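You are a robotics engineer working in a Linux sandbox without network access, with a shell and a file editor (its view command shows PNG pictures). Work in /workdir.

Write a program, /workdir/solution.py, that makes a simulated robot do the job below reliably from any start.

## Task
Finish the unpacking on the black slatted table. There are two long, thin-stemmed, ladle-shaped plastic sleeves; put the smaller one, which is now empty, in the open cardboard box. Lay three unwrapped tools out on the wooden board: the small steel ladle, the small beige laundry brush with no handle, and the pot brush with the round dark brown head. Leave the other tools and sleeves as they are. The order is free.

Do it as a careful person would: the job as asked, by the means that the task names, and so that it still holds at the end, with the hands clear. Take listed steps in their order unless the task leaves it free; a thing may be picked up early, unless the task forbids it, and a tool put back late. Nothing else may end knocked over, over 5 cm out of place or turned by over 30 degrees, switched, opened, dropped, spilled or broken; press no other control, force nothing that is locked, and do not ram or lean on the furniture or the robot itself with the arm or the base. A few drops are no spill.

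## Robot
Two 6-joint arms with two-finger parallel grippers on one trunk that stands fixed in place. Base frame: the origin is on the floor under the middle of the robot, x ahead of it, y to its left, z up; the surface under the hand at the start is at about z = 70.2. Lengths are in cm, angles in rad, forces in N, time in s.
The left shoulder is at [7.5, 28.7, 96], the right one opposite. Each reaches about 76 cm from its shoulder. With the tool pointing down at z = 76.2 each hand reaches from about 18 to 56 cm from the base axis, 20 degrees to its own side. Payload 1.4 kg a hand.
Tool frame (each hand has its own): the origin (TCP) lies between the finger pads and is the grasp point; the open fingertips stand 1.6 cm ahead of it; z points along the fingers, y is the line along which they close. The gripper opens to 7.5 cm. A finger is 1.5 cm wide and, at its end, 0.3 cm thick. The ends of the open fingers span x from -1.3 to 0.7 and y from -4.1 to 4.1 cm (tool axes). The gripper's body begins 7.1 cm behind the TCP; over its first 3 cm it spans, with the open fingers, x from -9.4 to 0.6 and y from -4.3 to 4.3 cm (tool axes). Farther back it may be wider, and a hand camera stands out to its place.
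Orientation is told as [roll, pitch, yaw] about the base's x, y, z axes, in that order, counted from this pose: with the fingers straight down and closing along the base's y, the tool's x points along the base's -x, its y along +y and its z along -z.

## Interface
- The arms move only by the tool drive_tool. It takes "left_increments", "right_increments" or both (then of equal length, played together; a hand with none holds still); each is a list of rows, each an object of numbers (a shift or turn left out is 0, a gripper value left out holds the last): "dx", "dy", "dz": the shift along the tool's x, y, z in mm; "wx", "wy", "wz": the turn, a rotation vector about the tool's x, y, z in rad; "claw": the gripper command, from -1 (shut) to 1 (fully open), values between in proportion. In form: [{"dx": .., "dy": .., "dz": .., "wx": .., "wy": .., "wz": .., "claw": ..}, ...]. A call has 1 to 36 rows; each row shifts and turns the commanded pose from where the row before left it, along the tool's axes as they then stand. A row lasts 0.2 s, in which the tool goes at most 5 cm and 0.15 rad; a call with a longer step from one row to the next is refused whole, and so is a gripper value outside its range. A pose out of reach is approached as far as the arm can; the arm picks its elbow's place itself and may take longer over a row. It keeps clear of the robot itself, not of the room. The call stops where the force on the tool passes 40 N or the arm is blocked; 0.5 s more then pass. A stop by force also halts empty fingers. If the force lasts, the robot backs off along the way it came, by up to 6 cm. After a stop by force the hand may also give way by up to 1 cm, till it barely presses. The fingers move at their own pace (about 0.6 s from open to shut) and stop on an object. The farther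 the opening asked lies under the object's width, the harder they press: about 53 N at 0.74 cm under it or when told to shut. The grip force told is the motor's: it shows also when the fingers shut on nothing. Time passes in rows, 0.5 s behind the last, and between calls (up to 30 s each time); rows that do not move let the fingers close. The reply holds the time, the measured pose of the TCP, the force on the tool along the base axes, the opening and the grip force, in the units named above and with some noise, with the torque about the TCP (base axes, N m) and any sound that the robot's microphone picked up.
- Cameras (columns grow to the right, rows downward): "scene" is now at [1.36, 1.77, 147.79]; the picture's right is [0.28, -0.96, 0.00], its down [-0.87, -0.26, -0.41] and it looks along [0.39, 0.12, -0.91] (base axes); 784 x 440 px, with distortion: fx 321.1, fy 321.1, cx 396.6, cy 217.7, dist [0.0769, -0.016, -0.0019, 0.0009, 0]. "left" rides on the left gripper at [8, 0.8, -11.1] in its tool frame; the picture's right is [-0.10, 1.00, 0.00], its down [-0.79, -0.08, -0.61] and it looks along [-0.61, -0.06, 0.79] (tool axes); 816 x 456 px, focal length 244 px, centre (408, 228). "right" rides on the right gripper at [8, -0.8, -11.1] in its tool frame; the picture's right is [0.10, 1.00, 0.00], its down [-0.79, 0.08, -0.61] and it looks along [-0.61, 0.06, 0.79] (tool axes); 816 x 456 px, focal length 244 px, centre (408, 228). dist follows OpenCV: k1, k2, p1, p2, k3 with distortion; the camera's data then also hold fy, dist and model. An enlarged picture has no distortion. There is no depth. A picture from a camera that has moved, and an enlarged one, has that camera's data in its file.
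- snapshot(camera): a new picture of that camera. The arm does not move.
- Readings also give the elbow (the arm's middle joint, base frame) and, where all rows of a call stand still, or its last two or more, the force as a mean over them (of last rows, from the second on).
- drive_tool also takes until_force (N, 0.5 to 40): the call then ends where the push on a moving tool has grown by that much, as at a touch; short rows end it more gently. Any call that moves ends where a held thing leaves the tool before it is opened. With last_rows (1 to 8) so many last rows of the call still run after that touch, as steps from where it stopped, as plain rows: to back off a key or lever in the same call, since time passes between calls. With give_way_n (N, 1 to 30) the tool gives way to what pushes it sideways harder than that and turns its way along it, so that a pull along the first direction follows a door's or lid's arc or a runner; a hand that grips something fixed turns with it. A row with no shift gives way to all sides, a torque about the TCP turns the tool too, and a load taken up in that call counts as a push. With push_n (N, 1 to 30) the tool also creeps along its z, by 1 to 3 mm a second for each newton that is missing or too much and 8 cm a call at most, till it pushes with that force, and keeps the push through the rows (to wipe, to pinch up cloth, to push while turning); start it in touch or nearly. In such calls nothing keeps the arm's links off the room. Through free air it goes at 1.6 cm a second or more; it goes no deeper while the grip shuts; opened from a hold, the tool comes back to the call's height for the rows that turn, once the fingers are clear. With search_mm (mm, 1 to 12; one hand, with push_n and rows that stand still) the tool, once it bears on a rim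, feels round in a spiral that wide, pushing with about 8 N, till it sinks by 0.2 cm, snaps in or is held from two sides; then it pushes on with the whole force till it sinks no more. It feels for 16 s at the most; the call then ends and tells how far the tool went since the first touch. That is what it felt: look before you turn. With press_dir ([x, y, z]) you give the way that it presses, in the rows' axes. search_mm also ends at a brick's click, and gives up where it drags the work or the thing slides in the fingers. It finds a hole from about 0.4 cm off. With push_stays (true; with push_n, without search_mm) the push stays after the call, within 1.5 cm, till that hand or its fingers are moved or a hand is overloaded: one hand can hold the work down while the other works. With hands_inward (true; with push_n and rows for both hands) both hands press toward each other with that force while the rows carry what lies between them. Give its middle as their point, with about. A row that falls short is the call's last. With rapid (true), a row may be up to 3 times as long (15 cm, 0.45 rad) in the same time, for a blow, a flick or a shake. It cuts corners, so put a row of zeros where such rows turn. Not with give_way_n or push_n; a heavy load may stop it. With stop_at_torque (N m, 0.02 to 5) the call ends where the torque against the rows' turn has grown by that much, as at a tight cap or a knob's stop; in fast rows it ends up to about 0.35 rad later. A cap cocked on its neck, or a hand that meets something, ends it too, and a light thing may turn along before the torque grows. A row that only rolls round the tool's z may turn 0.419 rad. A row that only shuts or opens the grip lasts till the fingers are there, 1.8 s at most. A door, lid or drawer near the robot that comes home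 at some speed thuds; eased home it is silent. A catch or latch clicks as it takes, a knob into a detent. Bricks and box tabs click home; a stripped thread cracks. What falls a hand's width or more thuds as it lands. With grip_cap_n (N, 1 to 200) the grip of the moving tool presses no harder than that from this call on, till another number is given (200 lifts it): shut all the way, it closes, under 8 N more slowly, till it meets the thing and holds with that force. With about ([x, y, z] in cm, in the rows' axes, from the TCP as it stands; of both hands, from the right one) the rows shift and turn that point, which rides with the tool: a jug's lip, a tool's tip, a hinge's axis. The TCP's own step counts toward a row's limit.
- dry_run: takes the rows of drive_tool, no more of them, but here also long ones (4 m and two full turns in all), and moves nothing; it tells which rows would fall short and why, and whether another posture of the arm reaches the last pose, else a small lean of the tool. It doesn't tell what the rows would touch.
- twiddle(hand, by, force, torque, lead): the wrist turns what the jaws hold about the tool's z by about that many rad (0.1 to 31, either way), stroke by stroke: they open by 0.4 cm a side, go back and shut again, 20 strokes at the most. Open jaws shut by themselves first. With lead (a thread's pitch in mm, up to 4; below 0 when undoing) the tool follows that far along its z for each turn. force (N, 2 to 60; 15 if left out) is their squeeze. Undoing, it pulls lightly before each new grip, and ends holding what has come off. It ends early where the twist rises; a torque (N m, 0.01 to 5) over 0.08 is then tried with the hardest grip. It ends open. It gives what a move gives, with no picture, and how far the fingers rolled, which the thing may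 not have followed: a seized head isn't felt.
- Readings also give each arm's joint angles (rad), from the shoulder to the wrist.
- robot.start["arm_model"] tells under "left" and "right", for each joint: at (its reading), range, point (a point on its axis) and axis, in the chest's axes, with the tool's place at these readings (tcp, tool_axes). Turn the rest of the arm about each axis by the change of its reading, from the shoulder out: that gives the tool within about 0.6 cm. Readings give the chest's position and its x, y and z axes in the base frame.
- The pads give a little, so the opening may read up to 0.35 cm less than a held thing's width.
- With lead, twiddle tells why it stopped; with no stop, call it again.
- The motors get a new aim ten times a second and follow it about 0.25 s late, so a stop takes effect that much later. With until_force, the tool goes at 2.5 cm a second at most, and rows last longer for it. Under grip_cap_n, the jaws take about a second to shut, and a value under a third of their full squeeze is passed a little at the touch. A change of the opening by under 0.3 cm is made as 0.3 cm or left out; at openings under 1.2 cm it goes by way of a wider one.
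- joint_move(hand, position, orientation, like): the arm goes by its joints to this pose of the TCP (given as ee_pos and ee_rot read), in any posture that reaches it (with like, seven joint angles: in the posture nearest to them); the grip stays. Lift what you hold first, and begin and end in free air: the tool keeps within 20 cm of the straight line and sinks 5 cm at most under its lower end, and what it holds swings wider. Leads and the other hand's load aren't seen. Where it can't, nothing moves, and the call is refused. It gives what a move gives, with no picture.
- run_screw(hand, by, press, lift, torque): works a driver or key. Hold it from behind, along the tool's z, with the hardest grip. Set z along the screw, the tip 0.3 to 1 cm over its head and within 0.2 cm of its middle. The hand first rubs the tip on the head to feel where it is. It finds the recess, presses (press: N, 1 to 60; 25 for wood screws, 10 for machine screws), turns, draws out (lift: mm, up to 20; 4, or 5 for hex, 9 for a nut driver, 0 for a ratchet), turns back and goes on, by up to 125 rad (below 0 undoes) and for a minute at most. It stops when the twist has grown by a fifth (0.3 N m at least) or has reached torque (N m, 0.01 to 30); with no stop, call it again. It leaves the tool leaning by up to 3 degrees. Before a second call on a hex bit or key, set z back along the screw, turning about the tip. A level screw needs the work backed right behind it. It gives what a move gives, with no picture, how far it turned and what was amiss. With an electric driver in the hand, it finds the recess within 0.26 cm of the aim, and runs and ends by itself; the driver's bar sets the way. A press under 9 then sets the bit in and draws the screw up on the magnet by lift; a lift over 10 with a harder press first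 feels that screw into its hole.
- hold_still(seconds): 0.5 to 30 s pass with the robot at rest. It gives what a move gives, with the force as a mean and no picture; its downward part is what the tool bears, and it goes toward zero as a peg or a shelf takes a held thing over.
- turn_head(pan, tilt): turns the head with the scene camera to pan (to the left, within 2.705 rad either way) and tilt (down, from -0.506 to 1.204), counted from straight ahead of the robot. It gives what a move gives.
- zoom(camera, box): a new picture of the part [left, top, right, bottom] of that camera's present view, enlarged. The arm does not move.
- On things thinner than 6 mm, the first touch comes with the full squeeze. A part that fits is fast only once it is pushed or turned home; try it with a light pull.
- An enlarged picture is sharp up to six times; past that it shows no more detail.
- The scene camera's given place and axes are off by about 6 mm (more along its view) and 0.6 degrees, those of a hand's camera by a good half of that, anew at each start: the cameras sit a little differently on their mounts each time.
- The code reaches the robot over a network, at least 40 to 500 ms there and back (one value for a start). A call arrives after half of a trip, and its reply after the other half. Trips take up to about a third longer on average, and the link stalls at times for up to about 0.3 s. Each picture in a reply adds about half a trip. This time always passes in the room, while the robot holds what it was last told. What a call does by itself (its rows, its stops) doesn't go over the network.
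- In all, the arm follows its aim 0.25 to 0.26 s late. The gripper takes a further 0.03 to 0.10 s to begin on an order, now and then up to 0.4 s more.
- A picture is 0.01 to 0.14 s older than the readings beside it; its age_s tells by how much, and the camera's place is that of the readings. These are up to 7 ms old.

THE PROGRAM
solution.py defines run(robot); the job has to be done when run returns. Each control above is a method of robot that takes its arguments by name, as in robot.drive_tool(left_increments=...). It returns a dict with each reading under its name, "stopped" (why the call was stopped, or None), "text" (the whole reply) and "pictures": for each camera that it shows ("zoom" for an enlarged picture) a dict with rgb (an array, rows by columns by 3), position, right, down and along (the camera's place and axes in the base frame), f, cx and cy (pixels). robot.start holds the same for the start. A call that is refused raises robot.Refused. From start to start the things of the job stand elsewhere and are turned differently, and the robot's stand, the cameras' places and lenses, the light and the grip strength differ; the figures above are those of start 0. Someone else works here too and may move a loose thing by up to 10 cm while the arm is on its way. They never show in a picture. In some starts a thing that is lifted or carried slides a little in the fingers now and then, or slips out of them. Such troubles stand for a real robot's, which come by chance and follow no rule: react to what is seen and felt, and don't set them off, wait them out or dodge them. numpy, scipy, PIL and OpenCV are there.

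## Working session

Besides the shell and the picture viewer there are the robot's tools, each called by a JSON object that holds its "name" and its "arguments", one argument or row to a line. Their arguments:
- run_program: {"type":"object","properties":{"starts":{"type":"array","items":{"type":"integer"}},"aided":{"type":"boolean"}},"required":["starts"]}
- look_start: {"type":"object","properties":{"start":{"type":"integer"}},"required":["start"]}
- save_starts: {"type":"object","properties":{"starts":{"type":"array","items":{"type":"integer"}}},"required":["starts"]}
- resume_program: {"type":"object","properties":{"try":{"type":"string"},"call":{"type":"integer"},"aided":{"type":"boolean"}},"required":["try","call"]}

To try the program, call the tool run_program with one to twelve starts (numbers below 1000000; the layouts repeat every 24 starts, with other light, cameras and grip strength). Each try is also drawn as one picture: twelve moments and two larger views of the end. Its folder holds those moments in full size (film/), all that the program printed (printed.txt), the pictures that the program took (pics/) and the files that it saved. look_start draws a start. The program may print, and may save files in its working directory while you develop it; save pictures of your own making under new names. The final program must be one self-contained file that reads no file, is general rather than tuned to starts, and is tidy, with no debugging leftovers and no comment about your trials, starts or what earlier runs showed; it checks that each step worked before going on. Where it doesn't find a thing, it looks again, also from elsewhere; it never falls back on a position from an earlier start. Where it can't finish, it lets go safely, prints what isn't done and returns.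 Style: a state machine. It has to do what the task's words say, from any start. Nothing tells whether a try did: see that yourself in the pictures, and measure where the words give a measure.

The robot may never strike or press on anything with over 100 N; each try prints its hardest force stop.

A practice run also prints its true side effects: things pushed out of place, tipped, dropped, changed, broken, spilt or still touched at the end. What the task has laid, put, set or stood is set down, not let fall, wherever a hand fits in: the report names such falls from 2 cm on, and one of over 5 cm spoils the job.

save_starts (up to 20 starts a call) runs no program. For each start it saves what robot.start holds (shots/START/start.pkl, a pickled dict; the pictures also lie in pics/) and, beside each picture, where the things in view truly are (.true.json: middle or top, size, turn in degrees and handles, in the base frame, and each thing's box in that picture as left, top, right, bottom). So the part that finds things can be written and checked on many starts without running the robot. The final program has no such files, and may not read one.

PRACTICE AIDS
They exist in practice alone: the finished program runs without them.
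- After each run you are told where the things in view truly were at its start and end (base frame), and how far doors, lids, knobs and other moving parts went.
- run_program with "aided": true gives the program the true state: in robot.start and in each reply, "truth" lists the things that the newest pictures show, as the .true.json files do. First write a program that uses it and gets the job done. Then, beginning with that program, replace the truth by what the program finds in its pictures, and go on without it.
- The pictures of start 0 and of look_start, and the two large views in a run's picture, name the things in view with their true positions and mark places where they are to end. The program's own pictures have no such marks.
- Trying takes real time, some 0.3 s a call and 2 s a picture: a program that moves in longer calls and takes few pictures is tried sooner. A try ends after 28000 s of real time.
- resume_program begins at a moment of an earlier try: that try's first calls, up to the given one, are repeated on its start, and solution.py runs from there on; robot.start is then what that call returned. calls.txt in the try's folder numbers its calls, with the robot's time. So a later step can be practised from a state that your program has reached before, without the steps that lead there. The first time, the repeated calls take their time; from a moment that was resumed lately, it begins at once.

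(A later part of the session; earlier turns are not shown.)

```bash
cd /workdir/dev; cat m5.py
```

```text
# ------------------------------------------------------------------ the state machine

class Job:
    """Each state is a method that does one step, checks it and returns the next state."""

    ORDER = ('laundry brush', 'ladle', 'sleeve', 'pot brush')
    TRIES = 8          # moves begun for any one thing
    TROUBLES = 25      # interruptions in all
    PARKED = 1.2       # the swing at which an arm is out of the way and out of sight

    def __init__(self, robot):
        self.robot = robot
        self.arms = [Arm(robot, 'left'), Arm(robot, 'right')]
        self.head = Head(robot)
        self.world = World()
        self.tries, self.scouted = Counter(), Counter()
        self.troubles = 0
        self.plan = None
        self.seen = None    # the pose of the thing that is being taken, as the hand sees it
        self.load = None    # while a thing is held: (name, its pose as taken, the hand's frame then)
        self.swing = 0.0    # how far it has swung down in the fingers since
        self.middle = None

    def run(self):
        state = self.begin
        while state:
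            try:
                state = state()
            except (Interrupted, self.robot.Refused) as trouble:
                print('Interrupted in %s: %s' % (state.__name__, trouble))
                self.troubles += 1
                if self.troubles > self.TROUBLES + 3:
                    state = self.report
                else:
                    state = self.recover if self.troubles < self.TROUBLES else self.finish

    @property
    def arm(self):
        return self.plan.hold.arm

    def travel(self, arm, frame):
        arm.follow(route(self.world, arm, frame, self.load))

    def park(self, but=None):
        for arm in self.arms:
            home = arm.forward(arm.stance(arm.side * self.PARKED))
            if arm is not but and np.linalg.norm(arm.aim[0] - home[0]) > 1:
                self.travel(arm, arm.real(home))
                if arm.adrift:
                    arm.stand(arm.side * self.PARKED)

    # -- getting to know the place

    def begin(self):
        for arm in self.arms:
            if arm.read[0][2] < 96:
                arm.stand(arm.nearest(arm.read)[0])
        self.park()
        return self.orient

    def orient(self):
        """Turn the head until the board and the box are found, then face the work."""
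        poses = self.world.poses
        for pan in (0.0, -0.7, 0.7, -1.4, 1.4):
            self.head.face(pan)
            view = [self.head.corrected(self.head.raw_overview())]
            for name in ('board', 'box'):
                if name not in poses:
                    self.world.find(view, name, Pose(*55 * level(pan)[:2], 0), 55)
            if 'board' in poses and 'box' in poses:
                self.head.face(np.arctan2(*(poses['board'].at + poses['box'].at)[1::-1]))
                self.middle = Pose(*52 * level(self.head.pan)[:2], 0)
                return self.calibrate
        return self.finish

    def calibrate(self):
        """Show the board or the box to each hand and both to the head, and bring the views to agree."""
        poses, shots = self.world.poses, []
        for arm in self.arms:
            name = min(('board', 'box'), key=lambda n: np.linalg.norm(poses[n].at - arm.shoulder))
            pose, size = poses[name], BOARD if name == 'board' else BOX
            offset = (pose.at - arm.shoulder)[:2]
            heading, distance = np.arctan2(*offset[::-1]), np.linalg.norm(offset)
            if distance > 75:
                continue
            depth = abs(level(heading - pose.yaw)[:2]) @ size[:2]
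            lean = 0.7 * ramp(distance, 45, 70)
            above = pose.at + (size[2] + 12) * UP - (depth - 7) * level(heading)
            arm.open(5.0)
            self.travel(arm, (above, tool_axes(heading, lean)))
            picture = arm.raw_picture()
            arm.mount = -midway_of_fingers(picture, arm.read, arm.opening)
            shots.append((arm, name, picture, arm.read, refine([picture], name, refine([picture], name, pose)[1])[1]))
            self.park()
        before = dict(poses)
        self.head.raw_overview()
        for name in ('board', 'box'):
            picture = self.head.raw_close_up(poses[name].at + 4 * UP)
            seen = self.world.find([self.head.corrected(p) for p in (self.head.wide, picture)], name)
            if not seen or seen.distance(before[name]) > 2:
                raise Interrupted('the %s has moved' % name)
            shots.append((self.head, name, picture, None, seen))
        poses.update(calibrate(self.head, self.arms, {name: poses[name] for name in ('board', 'box')}, shots))
        return self.survey

    def survey(self):
        """With the arms out of the way, find everything anew."""
        self.park()
        pictures = self.head.pictures()
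        for name in MODELS:
            if not self.world.find(pictures, name, self.middle, 55) and name in GRIPS:
                self.world.poses.pop(name, None)
        self.world.map_table(pictures, self.middle)
        return self.choose

    def scout(self):
        """Look for what the head can't see with the hand cameras, from all round."""
        missing = [name for name in self.ORDER if name not in self.world.poses]
        self.scouted.update(missing)
        for arm in self.arms:
            arm.open(7.5)
            for swing in (1.2, 0.4, -0.3, -0.9):
                self.travel(arm, arm.forward(arm.stance(arm.side * swing)))
                picture = arm.picture()
                below = Pose(*arm.frame[0][:2], 0)
                missing = [name for name in missing if not self.world.find([picture], name, below, 30)]
                if not missing:
                    break
            self.park()
            if not missing:
                break
        return self.choose

    # -- deciding

    def choose(self):
        todo = [name for name in self.ORDER if not self.world.in_place(name)]
        if any(name not in self.world.poses and self.scouted[name] < 3 for name in todo):
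            return self.scout
        if 'laundry brush' in todo and self.may_try('laundry brush') and self.world.poses['laundry brush'].roll:
            return self.tip_over
        planned = any(self.adopt_plan(name, daring) for daring in (0.0, 0.3) for name in todo)
        return self.approach if planned else self.finish

    def may_try(self, name):
        return name in self.world.poses and self.tries[name] < self.TRIES

    def adopt_plan(self, name, daring=0.0):
        ready = self.may_try(name) and not self.world.poses[name].roll
        plan = ready and Planner(self.world, self.arms, name, daring).plan()
        if plan:
            self.plan = plan
            self.tries[name] += 1
        return plan

    def replan(self):
        """Find a place for what the hand holds: its goal if that can be reached, else bare table."""
        name, pose, _ = self.load
        self.tries[name] += 1
        if self.tries[name] > self.TRIES + 2:
            return self.finish
        holds = [(1, 0, self.plan.hold)]
        planners = (Planner(self.world, self.arms, name, daring) for daring in (0.0, 0.3))
        plans = (not self.swing and planner.pair_up(pose, holds, planner.targets) or planner.relay(pose, holds)
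                 for planner in planners)
        self.plan = next(filter(None, plans), self.plan._replace(target=pose))
        return self.carry

    # -- moving one thing

    def pick_frame(self, height=0.0):
        plan = self.plan
        return moved(hold_frame(plan.name, self.seen, plan.hold, plan.drag), height * UP)

    def put_frame(self, height=0.0):
        _, pose, frame = self.load
        return moved(ride(frame, pose, self.plan.target), height * UP)

    def approach(self):
        self.seen = self.world.poses[self.plan.name]
        self.park(but=self.arm)
        self.arm.open(7.5)
        self.travel(self.arm, self.pick_frame(6.0))
        return self.align

    def look_closely(self):
        """Find the thing in the hand's picture; the brushes are bulky enough to show their height too."""
        name, picture = self.plan.name, self.arm.picture()
        bulky, resting = name.endswith('brush'), self.world.poses[name]
        seen = bulky and fit_in_space(picture, name, self.seen)
        if not seen:
            seen = resting = self.world.find([picture], name, lenience=0.12)
            if seen and bulky and not seen.roll:    # the laundry brush looks too round from here to tell its turn
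                seen = fit_in_space(picture, name, seen if name == 'pot brush' else seen._replace(yaw=self.seen.yaw))
        if not seen:
            raise Interrupted('the hand does not see the %s' % name)
        self.seen = seen
        self.world.poses[name] = seen._replace(z=resting.z, pitch=resting.pitch)

    def align(self):
        """Come down over the thing in steps, looking at it from the hand each time."""
        name, planned = self.plan.name, self.seen
        for step, height in enumerate((6.0, 3.4, 3.4, 3.4)):
            expected = self.seen
            self.arm.settle(self.pick_frame(height), tries=3 if step else 1)
            self.look_closely()
            found = self.world.poses[name]
            if found.roll:
                return self.tip_over
            if found.distance(planned) > 4 or abs(wrap(found.yaw - planned.yaw)) > 0.4 or found.z != planned.z:
                return self.approach if self.adopt_plan(name) else self.survey
            if self.arm.ease(self.pick_frame()) < -0.25 and self.adopt_plan(name):
                return self.approach
            if step and self.seen.distance(expected) < 0.6:
                break
        self.arm.settle(self.pick_frame(3.4))
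        return self.drag if self.plan.drag else self.grasp

    def grasp(self):
        name, arm, grip = self.plan.name, self.arm, GRIPS[self.plan.name]
        goal = self.pick_frame()
        arm.open(grip.opening)
        arm.settle(goal, tries=5, within=0.25)
        off = arm.frame[0] - goal[0]
        if off[2] > 1.1:
            raise Interrupted('the fingers did not get down round the %s' % name)
        arm.relax()
        if name == 'sleeve':
            self.world.expect_crumpled_sleeve()
            arm.pinch(grip.force)
        else:
            arm.shut(grip.force)
        if not grip.widths[0] < arm.opening < grip.widths[1]:
            raise Interrupted('the fingers closed to %.1f cm on the %s' % (arm.opening, name))
        sideways = goal[1][:, 1]
        taken = self.seen._replace(z=self.world.poses[name].z)
        self.load = name, taken, moved(goal, off - (off @ sideways) * sideways)
        arm.top_pace = LADEN_PACE
        return self.carry

    def drag(self):
        """Press lightly on the brush or hook it, and draw it over the table."""
        (_, name, hold, target, drag), arm = self.plan, self.arm
        start, end = self.pick_frame(), list(drag_frames(name, self.seen, target, hold, drag))[-1]
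        arm.open(drag.opening)
        if drag.beyond:
            arm.settle(start, tries=4, within=0.25)
            arm.relax()
        else:
            arm.press_on(start)
        shift = (end[0] - start[0]) * [1, 1, 0]
        arm.nudge(shift * (1 + 1.0 / np.linalg.norm(shift)), start[1] @ turn_between(start[1], end[1]))
        arm.nudge(5 * UP - 0.7 * shift / np.linalg.norm(shift))
        self.world.poses[name] = target
        return self.survey

    def tip_over(self):
        """Push the laundry brush flat where it has landed on its edge."""
        name = 'laundry brush'
        self.tries[name] += 1
        stroke = Planner(self.world, self.arms, name, 0.3).stroke(self.world.poses[name])
        if not stroke:
            return self.choose
        _, arm, start, end = stroke
        self.park(but=arm)
        arm.open(STROKE_OPENING)
        self.travel(arm, moved(start, 3 * UP))
        arm.settle(start)
        arm.nudge(end[0] - start[0])
        arm.nudge(4 * UP)
        return self.survey

    def holding(self):
        low, high = GRIPS[self.load[0]].widths
        return self.arm.squeeze > 0.5 and 0.7 * low < self.arm.opening < high + 0.5

    def retake(self):
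        """Put back what resists being lifted and close the fingers on it anew."""
        self.tries[self.plan.name] += 1
        self.arm.settle(self.pick_frame(), tries=2, within=0.3)
        self.load, self.arm.top_pace = None, FREE_PACE
        return self.grasp

    def carry(self):
        name = self.plan.name
        hover = self.put_frame(18.0 if name == 'pot brush' or self.plan.target.z == BOX_FLOOR else 5.0)
        self.travel(self.arm, hover)
        if not self.holding():
            raise Interrupted('the %s is no longer in the hand' % name)
        if self.swing:
            return self.lay_down
        if name == 'pot brush' and self.has_swung() or self.destination_moved():
            return self.replan
        return self.set_down

    def has_swung(self):
        """Look whether the pot brush hangs head down in the fingers; if so, note how it is held now."""
        (name, pose, taken), now, hold = self.load, self.arm.frame, self.plan.hold
        picture = reposed(self.arm.picture(), now[0], taken[1] @ now[1].T, taken[0] - now[0])
        self.swing, place = swing_of_pot_brush(picture, pose, hold.place)
        self.load = name, pose, moved(taken, (place - hold.place) * pose.axes[:, 0])
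        self.plan = self.plan._replace(hold=hold._replace(place=place))
        return self.swing > 0

    def destination_moved(self):
        """Look whether the board or box under the target is still where it was."""
        if self.plan.target.z not in (BOX_FLOOR, BOARD_TOP):
            return False
        picture = self.head.corrected(self.head.raw_overview())
        self.arm.blot_out(picture)
        return self.world.has_moved([picture], 'box' if self.plan.name == 'sleeve' else 'board')

    def lay_down(self):
        """Stand the hanging brush on its head, then draw the handle back and down till it lies flat."""
        arm, target, (position, axes) = self.arm, self.plan.target, self.put_frame()
        rim, across = target.outward([7.6, 0, 0.9]), level(target.yaw - np.pi / 2)
        righting = np.clip(self.swing - 1.2, 0, 0.6)
        frames = [(rim + turn(share * (righting - self.swing) * across) @ (position - rim) - 0.7 * share * UP,
                   turn(share * righting * across) @ axes) for share in np.linspace(1, 0, 16)]
        self.travel(arm, moved(frames[0], 3 * UP))
        arm.follow([arm.nearest(arm.reckoned(frame)) for frame in frames], FINE_PACE)
        self.swing = 0.0
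        return self.set_down

    def set_down(self):
        name, arm = self.plan.name, self.arm
        if self.plan.target.z == BOX_FLOOR:
            above = arm.frame[0][2] - self.put_frame()[0][2]
            arm.settle(self.put_frame(np.clip(above, 2.0, 15.0)), tries=1, within=0.5)
        arm.settle(self.put_frame(2.0), tries=2, within=0.3)
        arm.settle(self.put_frame(0.6 if name == 'sleeve' else -0.3), tries=4, within=0.3)
        arm.relax()
        if self.destination_moved():
            return self.replan
        if arm.frame[0][2] > self.put_frame()[0][2] + (2.5 if name == 'sleeve' else 1.7):
            raise Interrupted('the %s does not come down to its place' % name)
        self.let_go()
        self.world.poses[name] = self.plan.target
        self.world.laid.add(name)
        self.world.fallen.discard(name)
        return self.survey

    def let_go(self):
        self.load, self.swing, self.arm.top_pace = None, 0.0, FREE_PACE
        self.arm.open(GRIPS[self.plan.name].release)
        self.arm.nudge(4 * UP)

    # -- trouble and the end

    def recover(self):
        if self.middle is None:
            return self.begin
        if self.world.table is None:
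            self.park()
            return self.calibrate
        if self.load:
            self.arm.note(self.robot.hold_still(seconds=1.0))
            if self.holding():
                return self.go_on
            self.world.fallen |= {self.plan.name} & set(TOOLS)
        if self.plan:
            self.let_go()
        return self.survey

    def go_on(self):
        """Carry on after a stop with the thing still in the hand; more slowly if it met with force."""
        name, arm = self.plan.name, self.arm
        jammed, arm.jammed = arm.jammed, False
        if jammed:
            arm.top_pace = max(CREEP_PACE, arm.top_pace / 5)
        barely_lifted = np.linalg.norm(arm.frame[0] - self.load[2][0]) < 6
        if barely_lifted and self.tries[name] < self.TRIES and (jammed or name != 'sleeve'):
            return self.retake
        if name == 'sleeve' and np.hypot(*(arm.frame[0] - self.put_frame()[0])[:2]) < 5:
            return self.set_down
        arm.nudge(2 * UP)
        return self.replan

    def finish(self):
        """Put back what is still held and take the hands away."""
        if self.load:
            self.plan = self.plan._replace(target=self.load[1])
            self.travel(self.arm, self.put_frame(0.3))
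            self.let_go()
        self.park()
        return self.report

    def report(self):
        ready = 'board' in self.world.poses and 'box' in self.world.poses
        left = [name for name in self.ORDER if not (ready and self.world.in_place(name))]
        print('Not done: %s.' % ', '.join(left) if left else 'Done: the sleeve is in the box, the tools on the board.')


def run(robot):
    Job(robot).run()
```

```bash
cd /workdir/dev; sed -n 1,135p m4.py; ls /workdir/tries | tail -15; ls /workdir/tries/048_start44* | head -30
```

```text
# ------------------------------------------------------------------ what is where

class World:
    """The poses of the known things, and a map of everything else on the table."""

    ROBOT = np.array(row_of_posts((PLATE[0] - 1, -41), (PLATE[0] - 1, 41), 1, PLATE[2] + 0.5)
                     + [(0, y, 15, PLATE[2] + 0.5) for y in (-27, -14, 0, 14, 27)]
                     + [(6, y, 6.5, 125) for y in (-30, 30)] + [(0, 0, 6, 160)], float)

    def __init__(self):
        self.poses = {}
        self.laid = set()    # the things that the robot has laid down flat
        self.fallen = set()  # the tools that have slipped from the hand and are yet to be laid down
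        self.clutter = np.zeros((0, 4))
        self.not_sleeve = None    # once the sleeve may be crumpled: the clutter as it was before
        self.table = self.bare = None

    def support(self, pose):
        """The height of what lies under a place: the board, the box's floor or the table."""
        for name, size, height in (('board', BOARD, BOARD_TOP), ('box', BOX, BOX_FLOOR)):
            if name in self.poses and (abs(self.poses[name].inward(pose.at)[:2]) < size[:2]).all():
                return height
        return TABLE

    def odd_ways(self, name):
        """How a thing may be resting other than flat."""
        if name == 'laundry brush' and name in self.fallen:
            return [ON_EDGE]
        return [PROPPED] if name == 'pot brush' and name not in self.laid else []

    def restings(self, eye, name, pose):
        """The ways a thing could lie that would be seen where this pose is."""
        if name not in GRIPS:
            return [pose]
        ways = []
        for way in [dict(z=self.support(pose))] + self.odd_ways(name):
            x, y = flatten(eye, pose.at + 1.5 * UP, way['z'] + 1.5)
            ways.append(Pose(x, y, pose.yaw, **way))
        return ways

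    def best_of(self, pictures, name, guesses):
        eye = pictures[0]['position']
        fits = [refine(pictures, name, way) for guess in guesses for way in self.restings(eye, name, guess)]
        return max(((score - 0.05 * bool(pose.roll), pose) for score, pose in fits), key=lambda fit: fit[0])

    def find(self, pictures, name, around=None, reach=14.0, lenience=0.0):
        """Look where the thing was last, then all round; note and return its pose, or None."""
        if name == 'sleeve' and white_in_box(pictures, self.poses['box']) > 8:
            self.poses[name] = self.poses['box']._replace(z=BOX_FLOOR)
            return self.poses[name]
        sure = MODELS[name].sure - lenience
        if name == 'sleeve' and self.not_sleeve is not None:
            pictures, sure = [blotted(picture, self.not_sleeve, 0.7) for picture in pictures], 0.38
        last = self.poses.get(name)
        score, pose = self.best_of(pictures, name, [last]) if last else (0, None)
        if score < sure + (0.18 if name in self.fallen else 0.08):
            guess = around or last
            guesses = {guess, *(guess._replace(**way) for way in self.odd_ways(name))}
            others = [other for guess in guesses for other in hunt(pictures, name, guess, reach)]
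            score, pose = max((score, pose), self.best_of(pictures, name, others), key=lambda fit: fit[0])
        if score < sure:
            return None
        self.poses[name] = pose
        return pose

    def expect_crumpled_sleeve(self):
        if self.not_sleeve is None:
            self.not_sleeve = self.clutter[:, [0, 1, 3]] + 0.8 * UP

    def has_moved(self, pictures, name):
        """Whether a thing, though partly hidden, fits clearly better elsewhere; if so, note where."""
        old = self.poses[name]
        stays, _ = map_around(pictures, name, old, 4, 0.15).match(name, old, [old.yaw], 0.9, blur=1.5)[0]
        score, new = self.best_of(pictures, name, hunt(pictures, name, old, 12)[:2])
        if score < max(stays + 0.1, 0.35) or new.distance(old) < 1.5:
            return False
        self.poses[name] = new = new._replace(yaw=old.yaw + wrap(new.yaw - old.yaw, np.pi))
        for rider, pose in self.poses.items():
            if pose.z == (BOARD_TOP if name == 'board' else BOX_FLOOR):
                x, y, _ = new.outward(old.inward(pose.at))
                self.poses[rider] = pose._replace(x=x, y=y, yaw=pose.yaw + new.yaw - old.yaw)
        return True

    def map_table(self, pictures, middle):
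        """Tell the bare black table from whatever else shows besides the known things."""
        view = self.table = Map(pictures, middle.at[:2] - 60, middle.at[:2] + 60, TABLE + 0.8, 0.4)
        value = view.rgb.max(-1)
        bright = value > max(60, 2.3 * np.percentile(value[view.seen > 0], 20))
        busy = cv2.morphologyEx(np.uint8(bright & ~view.sheen(bright)), cv2.MORPH_OPEN, np.ones((3, 3)))
        known, hidden = np.zeros_like(busy), np.uint8(view.seen == 0)
        for name, pose in self.poses.items():
            for _, points in MODELS[name].parts:
                fill_hull(hidden if name in ('box', 'cup') else known, view.cells(pose.outward(points)), 1)
        busy[cv2.dilate(known | hidden, np.ones((5, 5))) > 0] = 0
        rows, columns = np.nonzero(busy[::2, ::2])
        places = view.low + np.column_stack([columns, rows]) * 2 * view.cell
        self.clutter = np.column_stack([places, np.tile([0.4, TABLE], (len(places), 1))])
        self.bare = cv2.distanceTransform(1 - (busy | hidden), cv2.DIST_L2, 5) * view.cell

    def obstacles(self, without, clutter_height):
        known = [posts_of(name, pose) for name, pose in self.poses.items() if name != without]
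        return np.vstack([self.ROBOT, self.clutter + [0, 0, 0, clutter_height]] + known)

    def elbow_room(self, name, places):
        """For rows of x, y, yaw: how much bare table would be left all round the thing lying there."""
        posts = np.array(MODELS[name].posts)
        discs = spread_out(posts, places)
        cells = (discs - self.table.low) / self.table.cell
        bare = self.bare.copy()
        for other, pose in self.poses.items():
            if other != name:
                cover = np.ones(bare.shape, np.uint8)
                for x, y, radius, _ in posts_of(other, pose):
                    centre = np.round(((x, y) - self.table.low) / self.table.cell).astype(int)
                    cv2.circle(cover, tuple(centre.tolist()), round(radius / self.table.cell), 0, -1)
                bare = np.minimum(bare, cv2.distanceTransform(cover, cv2.DIST_L2, 5) * self.table.cell)
        return (map_coordinates(bare, [cells[..., 1], cells[..., 0]], order=1) - posts[:, 2]).min(-1)

    def in_place(self, name):
        pose = self.poses.get(name)
        if pose is None or name in self.fallen:
            return False
        if name == 'sleeve':
            return pose.z == BOX_FLOOR
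        earlier = [other for other in TOOLS[:TOOLS.index(name)] if self.in_place(other)]
        return (inset(name, pose, self.poses['board'], BOARD) > -1.2
                and all(gap(posts_of(name, pose), posts_of(o, self.poses[o])) > -1.0 for o in earlier))


def spread_out(posts, places):
    """The middles of a thing's posts for each row of x, y, yaw."""
    turned = (posts[:, 0] + 1j * posts[:, 1]) * np.exp(1j * places[..., 2:3])
    return np.stack([places[..., :1] + turned.real, places[..., 1:2] + turned.imag], -1)

ls: cannot access '/workdir/tries': No such file or directory
ls: cannot access '/workdir/tries/048_start44*': No such file or directory
```

```bash
cd /workdir; ls; cat dev/br.sh dev/lg.sh dev/tail.py; ls */048_start44* | head -30
```

```text
dev
pics
runs
shots
solution.py
start0
tab.py
# brief
grep -E "plan|PRINT|swing|MOVED|real|shut|TEXT|SHIFT|SCOUT|head \[" /workdir/runs/$1/log.txt | sed 's/  */ /g' | cut -c1-${2:-190}
# usage: lg.sh run from to  (call range)
awk -v a=${2:-0} -v b=${3:-9999} '$1>=a && $1<=b' /workdir/runs/$1/log.txt | grep -v "head \(board\|box\|cup\)" | sed 's/off tool-xy\/z/off/; s/  */ /g' | cut -c1-${4:-150}


# ---- dev logging
import pickle as _pk, time as _tm
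_N={'board':'wooden board','box':'dispatch carton','sleeve':'sauce ladle sleeve','ladle':'sauce ladle','laundry brush':'laundry brush','pot brush':'coir pot brush','cup':'paper cup'}
class _Spy:
    def __init__(s,r): s._r=r; s.start=r.start; s.Refused=r.Refused; s.truth={}; s.t=0; s.calls=0; s.t0=_tm.time(); s.see(r.start)
    def see(s,r):
        s.t=r.get('time',s.t)
        for t in r.get('truth') or []:
            if t['name']=='laundry brush' and any(u['name']=='laundry brush sleeve' and np.hypot(*np.subtract(u['centre'],t['centre'])[:2])<2.5 for u in r['truth']): continue
            o=s.truth.get(t['name'])
            if o and 'sleeve' not in t['name'] and t['name'] not in('sauce ladle','laundry brush','coir pot brush') and np.linalg.norm(np.subtract(o['centre'],t['centre']))>.25: _log('SHIFT',t['name'],_f(np.subtract(t['centre'],o['centre'])),r.get('right_ee_pos'),r.get('left_ee_pos'))
            s.truth[t['name']]=t
        return r
    def __getattr__(s,k):
        def f(**kw):
            if s.t>1100 or _tm.time()-s.t0>3600: raise RuntimeError('watchdog')
            s.calls+=1; r=s.see(getattr(s._r,k)(**kw))
            if 'out of reach' in r.get('text',''): _log('TEXT',[l for l in r['text'].split('\n') if 'out of reach' in l][0][:200])
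            return r
        return f
_L=[];_P=[];_S=[None];_pics={}
def _log(*a): _L.append('%3d %5.1f '%(_S[0].calls,_S[0].t)+' '.join(str(x) for x in a))
def _f(v,d=1): return '['+' '.join('%.*f'%(d,x) for x in v)+']'
def _terr(name,pose):
    t=_S[0].truth.get(_N[name])
    if not t or not pose: return ''
    c=np.array(t['centre'][:2]); y=np.radians(t.get('yaw',0))
    if name=='sleeve':
        k=np.array(t['corners']); a=(k[0]+k[1])/2; b=(k[2]+k[3])/2; c=((a+b)/2)[:2]; y=np.arctan2(*(a-b)[1::-1])
    if name=='pot brush' and t['tilt']>10: c=c+.47*level(y)[:2]
    return 'err '+_f([*(pose.at[:2]-c),np.degrees(wrap(pose.yaw-y,MODELS[name].period))])
def _keep(p):
    k=id(p['rgb'])
    if k not in _pics: _pics[k]=(p['rgb'],len(_pics),cv2.imencode('.jpg',p['rgb'],[1,95])[1],cv2.imencode('.png',p['clear'])[1])
    return {**{a:b for a,b in p.items() if a not in('rgb','clear')},'id':_pics[k][1]}
def _patch():
    f0=World.find; b0=World.best_of; sc=[]
    def best_of(s,*a): r=b0(s,*a); sc.append(round(r[0],2)); return r
    def find(s,pictures,name,*a,**k):
        sc.clear(); last=s.poses.get(name); ps=dict(s.poses); r=f0(s,pictures,name,*a,**k)
        _P.append(dict(pics=[_keep(p) for p in pictures],name=name,last=last and tuple(last),found=r and tuple(r),truth=dict(_S[0].truth),poses={n:tuple(p) for n,p in ps.items()}))
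        _log('  find#%d'%(len(_P)-1),'hand' if pictures[0]['position'][2]<135 else 'head',name,sc,r and _f([r.x,r.y,np.degrees(r.yaw),r.z]),_terr(name,r)); return r
    World.find=find; World.best_of=best_of
    s0=Arm.settle
    def settle(s,goal,*a,**k):
        s0(s,goal,*a,**k); p,R=s.frame; _log('    settle',_f(goal[0]),'off tool-xy/z',_f([(p-goal[0])@np.cross(goal[1][:,1],UP),(p-goal[0])@goal[1][:,1],(p-goal[0])[2]],2),'rot',_f(np.degrees(turn_between(goal[1],R))),'lag',_f(s.read[0]-s.aim[0]))
    Arm.settle=settle
    m0=World.has_moved
    def hm(s,pictures,name):
        sc.clear(); last=s.poses[name]; st=map_around(pictures,name,last,4,.15).match(name,last,[last.yaw],.9,blur=1.5)[0][0]; r=m0(s,pictures,name); n=s.poses[name]
        _P.append(dict(pics=[_keep(p) for p in pictures],name=name,last=tuple(last),found=tuple(n),truth=dict(_S[0].truth),poses={}))
        _log('  moved#%d'%(len(_P)-1),name,'stays %.2f'%st,sc,'MOVED' if r else '',_terr(name,n)); return r
    World.has_moved=hm
    w0=swing_of_pot_brush
    def sw(p,pose,place):
        r=w0(p,pose,place); _P.append(dict(pics=[_keep(p)],name='swing',last=tuple(pose),found=r,place=place,truth=dict(_S[0].truth))); t=_S[0].truth.get(_N['pot brush']) or {}
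        _log('  swing#%d'%(len(_P)-1),_f([np.degrees(r[0]),r[1]]),'true tilt',t.get('tilt')); return r
    globals()['swing_of_pot_brush']=sw
    g0=fit_in_space
    def fis(p,n,f): g=g0(p,n,f); _P.append(dict(pics=[_keep(p)],name=n,last=tuple(f),found=g and tuple(g),truth=dict(_S[0].truth),poses={})); _log('  fit#%d'%(len(_P)-1),g and _f([g.x,g.y,np.degrees(g.yaw),g.z,np.degrees(g.pitch)]),_terr(n,g)); return g
    globals()['fit_in_space']=fis
    h0=Arm.shut
    def shut(s,f): h0(s,f); _log('    shut',s.opening)
    Arm.shut=shut
    p0=Arm.pinch
    def pinch(s,f): p0(s,f); _log('    shut pinch',s.opening,s.squeeze)
    Arm.pinch=pinch
    for n in 'begin orient calibrate survey scout choose replan approach align grasp drag tip_over retake carry lay_down set_down recover go_on finish'.split():
        def mk(n,g):
            def st(s):
                t=_tm.process_time(); _log(n.upper()); r=g(s)
                if n in('choose','replan','align') and s.plan and r.__name__ in('approach','carry'):
                    p=s.plan; _log('  plan',p.name,('hook%.1f'%p.drag.beyond if p.drag.beyond else 'drag') if p.drag else '',p.hold.arm.hand,'merit %.2f place %.1f head %.0f lean %.0f'%(p.merit,p.hold.place,np.degrees(p.hold.heading),np.degrees(p.hold.lean)),'->',_f([p.target.x,p.target.y,np.degrees(wrap(p.target.yaw)),p.target.z]),'cpu %.1f'%(_tm.process_time()-t))
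                if n=='calibrate':
                    _log('  head',_f(s.head.offset[:3]),_f(np.degrees(s.head.offset[3:]),2),*[a.hand+_f(a.shift,2)+_f(np.degrees(a.twist))+'%.2f'%a.mount for a in s.arms],*[k+_terr(k,s.world.poses[k]) for k in('board','box')])
                return r
            st.__name__=n; return st
        setattr(Job,n,mk(n,getattr(Job,n)))
    c0=calibrate
    def cal(head,arms,poses,shots):
        _P.append(dict(name='cal',poses={n:tuple(p) for n,p in poses.items()},truth=dict(_S[0].truth),mounts=[a.mount for a in arms],wide=_keep(head.wide),shots=[('head' if o is head else o.hand,n,_keep(p),r,tuple(f)) for o,n,p,r,f in shots]))
        return c0(head,arms,poses,shots)
    globals()['calibrate']=cal
def run(robot):
    _S[0]=_Spy(robot); _patch(); pr=print
    globals()['print']=lambda *a:(_log('PRINT',*a),pr(*a))
    try: Job(_S[0]).run()
    finally:
        _log('real %.0f s'%(_tm.time()-_S[0].t0)); open('log.txt','w').write('\n'.join(_L)+'\n'); _pk.dump((_P,{v[1]:v[2:] for v in _pics.values()}),open('finds.pkl','wb'))
calls.txt
film
film.png
finds.pkl
log.txt
pics
printed.txt
solution.py
```

```bash
cd /workdir/dev; sh lg.sh 048_start44 108 152 170; ls ../runs/048_start44/film; sed -n 128,145p ../runs/048_start44/calls.txt | cut -c1-250
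```

```text
114 227.5 find#41 head sleeve [] [37.6 16.0 165.1 70.8] err [-1.6 0.9 76.2]
114 227.5 find#42 head ladle [0.57] [40.9 -23.3 -5.7 72.4] err [0.3 -0.1 0.3]
114 227.5 find#43 head laundry brush [0.88] [33.9 -29.0 -151.8 72.4] err [0.6 -0.4 -1.8]
114 227.5 find#44 head pot brush [0.71] [78.8 27.0 16.1 73.1] err [0.7 -0.2 0.1]
114 227.5 CHOOSE
114 227.5 plan pot brush left merit 0.73 place -4.8 head 0 lean 54 -> [40.0 -11.0 0.0 70.2] cpu 3.9
114 227.5 APPROACH
116 243.4 ALIGN
117 244.6 settle [73.9 25.6 79.4] off [-0.01 0.08 0.11] rot [-0.1 -0.2 -0.1] lag [0.1 0.2 1.1]
118 244.6 fit#45 [78.1 27.2 16.1 73.0 17.1] err [-0.0 -0.1 0.1]
119 246.5 settle [73.2 25.7 76.7] off [-0.05 -0.02 -0.12] rot [-0.1 0.5 0.2] lag [0.1 0.2 0.4]
120 246.5 fit#46 [77.9 27.0 15.8 73.1 16.7] err [-0.3 -0.2 -0.2]
123 250.0 settle [72.9 25.6 76.8] off [-0.02 -0.02 0.12] rot [-0.1 0.0 -0.1] lag [-0.2 0.3 -1.0]
123 250.0 GRASP
129 256.8 SHIFT red-handled pot brush [-0.2 0.4 0.0] [17.3, -58.97, 100.77] [72.3, 25.46, 72.84]
129 256.8 settle [72.9 25.6 73.4] off [-0.54 -0.02 -0.93] rot [0.1 0.8 0.5] lag [0.4 -0.1 0.2]
130 258.6 SHIFT red-handled pot brush [-0.3 0.8 0.0] [17.3, -58.96, 100.77] [72.21, 25.58, 73.0]
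130 258.6 shut 1.82
130 258.6 CARRY
131 266.5 SHIFT red-handled pot brush [-10.7 -14.9 22.4] [17.29, -58.96, 100.76] [62.13, 10.92, 96.75]
132 274.3 SHIFT red-handled pot brush [-28.5 -21.7 -6.2] [17.29, -58.94, 100.76] [33.93, -10.76, 91.36]
133 275.5 SHIFT red-handled pot brush [0.0 0.0 -2.5] [17.29, -58.94, 100.76] [33.94, -10.76, 88.78]
134 275.5 swing#47 [0.0 -4.8] true tilt 12
134 275.5 SET_DOWN
135 280.8 SHIFT red-handled pot brush [1.4 -0.6 -12.3] [17.29, -58.94, 100.76] [34.5, -11.55, 75.32]
136 282.0 SHIFT red-handled pot brush [-0.1 0.2 -1.0] [17.29, -58.94, 100.76] [34.42, -11.32, 74.12]
136 282.0 settle [34.4 -11.0 73.2] off [0.13 -0.34 0.53] rot [0.6 -1.3 -0.4] lag [0.0 -0.7 1.0]
137 283.3 SHIFT red-handled pot brush [0.3 -0.2 -0.4] [17.29, -58.94, 100.76] [34.63, -11.5, 73.5]
140 285.9 settle [34.4 -11.0 70.9] off [0.29 -0.54 2.19] rot [0.2 -0.5 -0.0] lag [1.3 -1.7 2.7]
141 287.2 SHIFT red-handled pot brush [-0.2 0.1 0.2] [17.28, -58.93, 100.76] [34.55, -11.49, 73.86]
141 287.2 PRINT Interrupted in set_down: the pot brush does not come down to its place
141 287.2 RECOVER
142 288.8 GO_ON
143 289.9 SHIFT red-handled pot brush [-0.3 0.5 0.2] [17.28, -58.93, 100.76] [34.32, -11.09, 74.13]
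143 289.9 REPLAN
143 289.9 plan pot brush left merit 1.63 place -4.8 head 0 lean 54 -> [40.0 -11.0 0.0 70.2] cpu 3.8
143 289.9 CARRY
144 297.0 SHIFT red-handled pot brush [-0.5 0.3 13.5] [17.28, -58.93, 100.77] [34.05, -10.59, 88.39]
145 297.0 swing#48 [0.0 -4.8] true tilt 6
145 297.0 SET_DOWN
146 302.3 SHIFT red-handled pot brush [0.5 -0.7 -12.8] [17.28, -58.92, 100.77] [34.23, -11.4, 75.09]
147 303.4 SHIFT red-handled pot brush [0.1 0.3 -1.1] [17.28, -58.92, 100.77] [34.26, -11.08, 73.61]
147 303.4 settle [34.4 -11.0 73.2] off [-0.03 -0.10 0.02] rot [0.3 -0.5 -0.0] lag [-0.3 -0.1 0.3]
148 304.8 SHIFT red-handled pot brush [0.6 -0.4 0.0] [17.28, -58.92, 100.77] [34.8, -11.53, 73.46]
151 307.8 settle [34.4 -11.0 70.9] off [0.45 -0.56 2.06] rot [0.8 -0.3 -0.7] lag [1.7 -1.8 2.6]
152 309.1 SHIFT red-handled pot brush [-0.3 0.1 0.2] [17.28, -58.92, 100.77] [34.62, -11.4, 73.72]
152 309.1 PRINT Interrupted in set_down: the pot brush does not come down to its place
152 309.1 RECOVER
00_0s.png
01_17s.png
02_70s.png
03_98s.png
04_116s.png
05_152s.png
06_188s.png
07_214s.png
08_257s.png
09_325s.png
10_435s.png
11_519s.png
128 255.7 s drive_tool
129 256.8 s drive_tool
130 258.6 s drive_tool
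131 266.5 s drive_tool
132 274.3 s drive_tool
133 275.5 s drive_tool
134 275.5 s snapshot
135 280.8 s drive_tool
136 282.0 s drive_tool
137 283.3 s drive_tool
138 284.3 s drive_tool
139 285.1 s drive_tool
140 285.9 s drive_tool
141 287.2 s drive_tool
142 288.8 s hold_still
143 289.9 s drive_tool
144 297.0 s drive_tool
145 297.0 s snapshot
```

View /workdir/runs/048_start44/film.png

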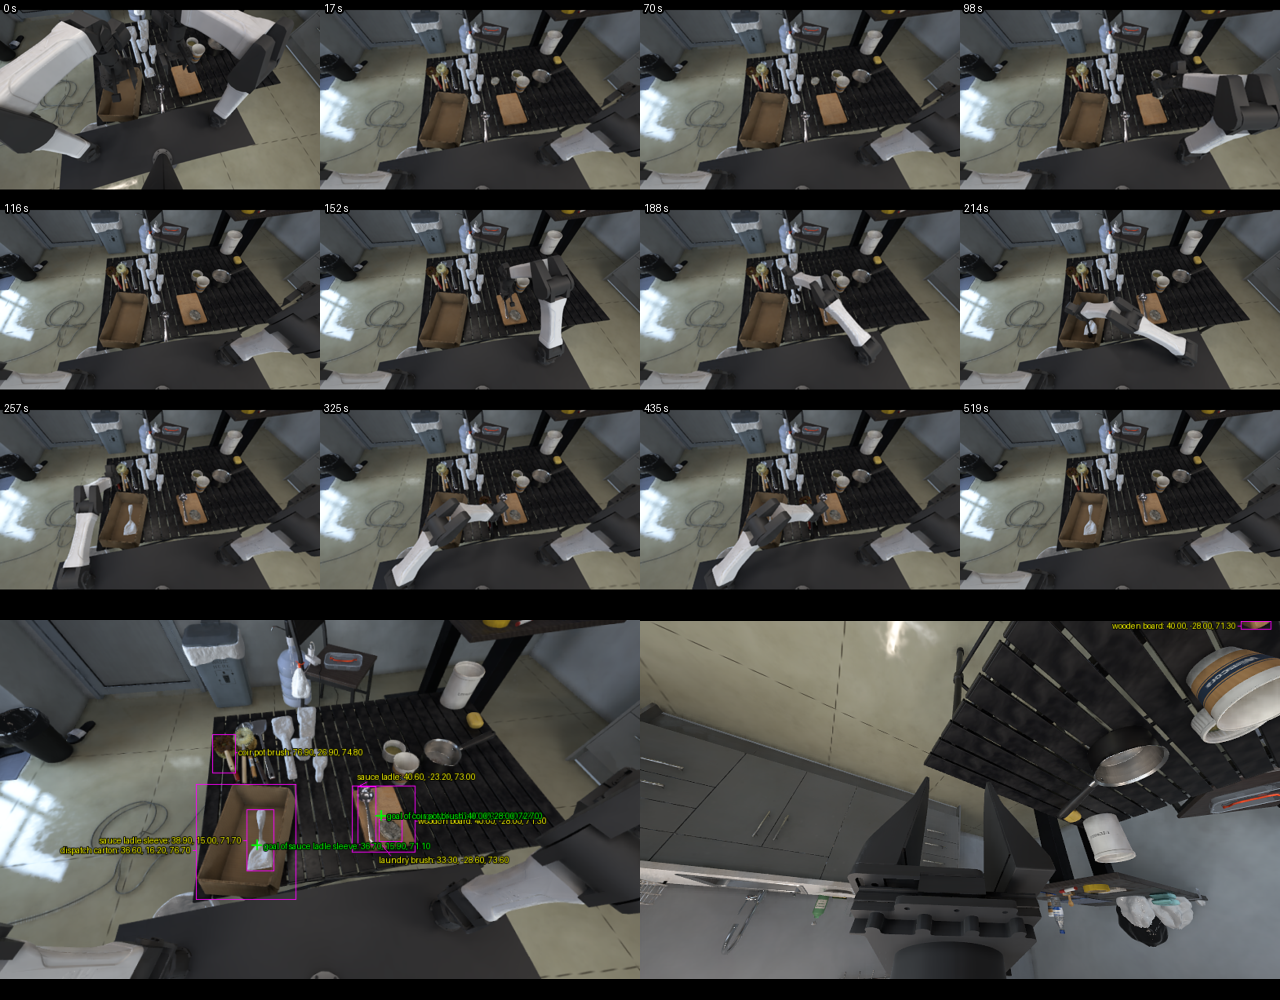

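```bash
cd /workdir/dev; ls ../runs/048_start44/pics | tr '\n' ' '; cat sh.py; cat ../runs/048_start44/printed.txt | tail -5
```

```text
000_left.json 000_left.png 000_right.json 000_right.png 000_scene.json 000_scene.png 006_scene.json 006_scene.png 011_left.json 011_left.png 016_right.json 016_right.png 019_scene.json 019_scene.png 020_zoom.json 020_zoom.png 021_zoom.json 021_zoom.png 022_scene.json 022_scene.png 023_zoom.json 023_zoom.png 024_zoom.json 024_zoom.png 025_zoom.json 025_zoom.png 026_zoom.json 026_zoom.png 032_right.json 032_right.png 036_right.json 036_right.png 050_scene.json 050_scene.png 053_scene.json 053_scene.png 058_scene.json 058_scene.png 059_zoom.json 059_zoom.png 060_zoom.json 060_zoom.png 061_zoom.json 061_zoom.png 062_zoom.json 062_zoom.png 067_right.json 067_right.png 071_right.json 071_right.png 083_scene.json 083_scene.png 086_scene.json 086_scene.png 091_scene.json 091_scene.png 092_zoom.json 092_zoom.png 093_zoom.json 093_zoom.png 094_zoom.json 094_zoom.png 095_zoom.json 095_zoom.png 100_right.json 100_right.png 104_right.json 104_right.png 115_scene.json 115_scene.png 124_scene.json 124_scene.png 130_scene.json 130_scene.png 131_zoom.json 131_zoom.png 132_zoom.json 132_zoom.png 133_zoom.json 133_zoom.png 134_zoom.json 134_zoom.png 139_left.json 139_left.png 141_left.json 141_left.png 157_left.json 157_left.png 169_left.json 169_left.png 181_left.json 181_left.png 193_left.json 193_left.png 205_left.json 205_left.png 217_left.json 217_left.png 229_left.json 229_left.png 241_left.json 241_left.png 253_left.json 253_left.png 265_left.json 265_left.png # usage: sh.py run cols scale pic...
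import sys,cv2,glob,numpy as np
from util import sheet
run,cols,sc=sys.argv[1],int(sys.argv[2]),float(sys.argv[3]); ims=[]
for a in sys.argv[4:]:
    f=(glob.glob(f'/workdir/runs/{run}/pics/{a}*.png') or glob.glob(f'/workdir/runs/{run}/{a}*.png'))[0]
    im=np.uint8(255*(cv2.imread(f)[:,:,::-1]/255)**.75).copy(); cv2.putText(im,a,(2,22),0,.8,(255,255,0),2); ims.append(im)
sheet(ims,'a',cols,sc)
Interrupted in set_down: the pot brush does not come down to its place
Interrupted in set_down: the pot brush does not come down to its place
Interrupted in set_down: the pot brush does not come down to its place
Interrupted in set_down: the pot brush does not come down to its place
Not done: pot brush.
```

```bash
cd /workdir/dev; python3 sh.py 048_start44 2 0.9 139 141 157 169; grep -n "SHIFT" ../runs/048_start44/log.txt | tail -5 | cut -c1-150
```

```text
266:243 496.9 SHIFT red-handled pot brush [12.7 4.1 23.2] [17.27, -58.91, 100.86] [47.53, -6.74, 96.6]
267:244 504.6 SHIFT red-handled pot brush [24.1 32.3 -7.7] [17.27, -58.92, 100.87] [71.48, 25.27, 87.99]
268:245 508.4 SHIFT red-handled pot brush [0.5 0.2 -15.0] [17.27, -58.92, 100.87] [71.8, 25.32, 73.19]
269:245 508.4 SHIFT nylon pot brush [-0.1 0.6 0.0] [17.27, -58.92, 100.87] [71.8, 25.32, 73.19]
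270:246 509.4 SHIFT red-handled pot brush [0.1 0.1 -0.9] [17.27, -58.92, 100.88] [71.9, 25.32, 73.31]
```

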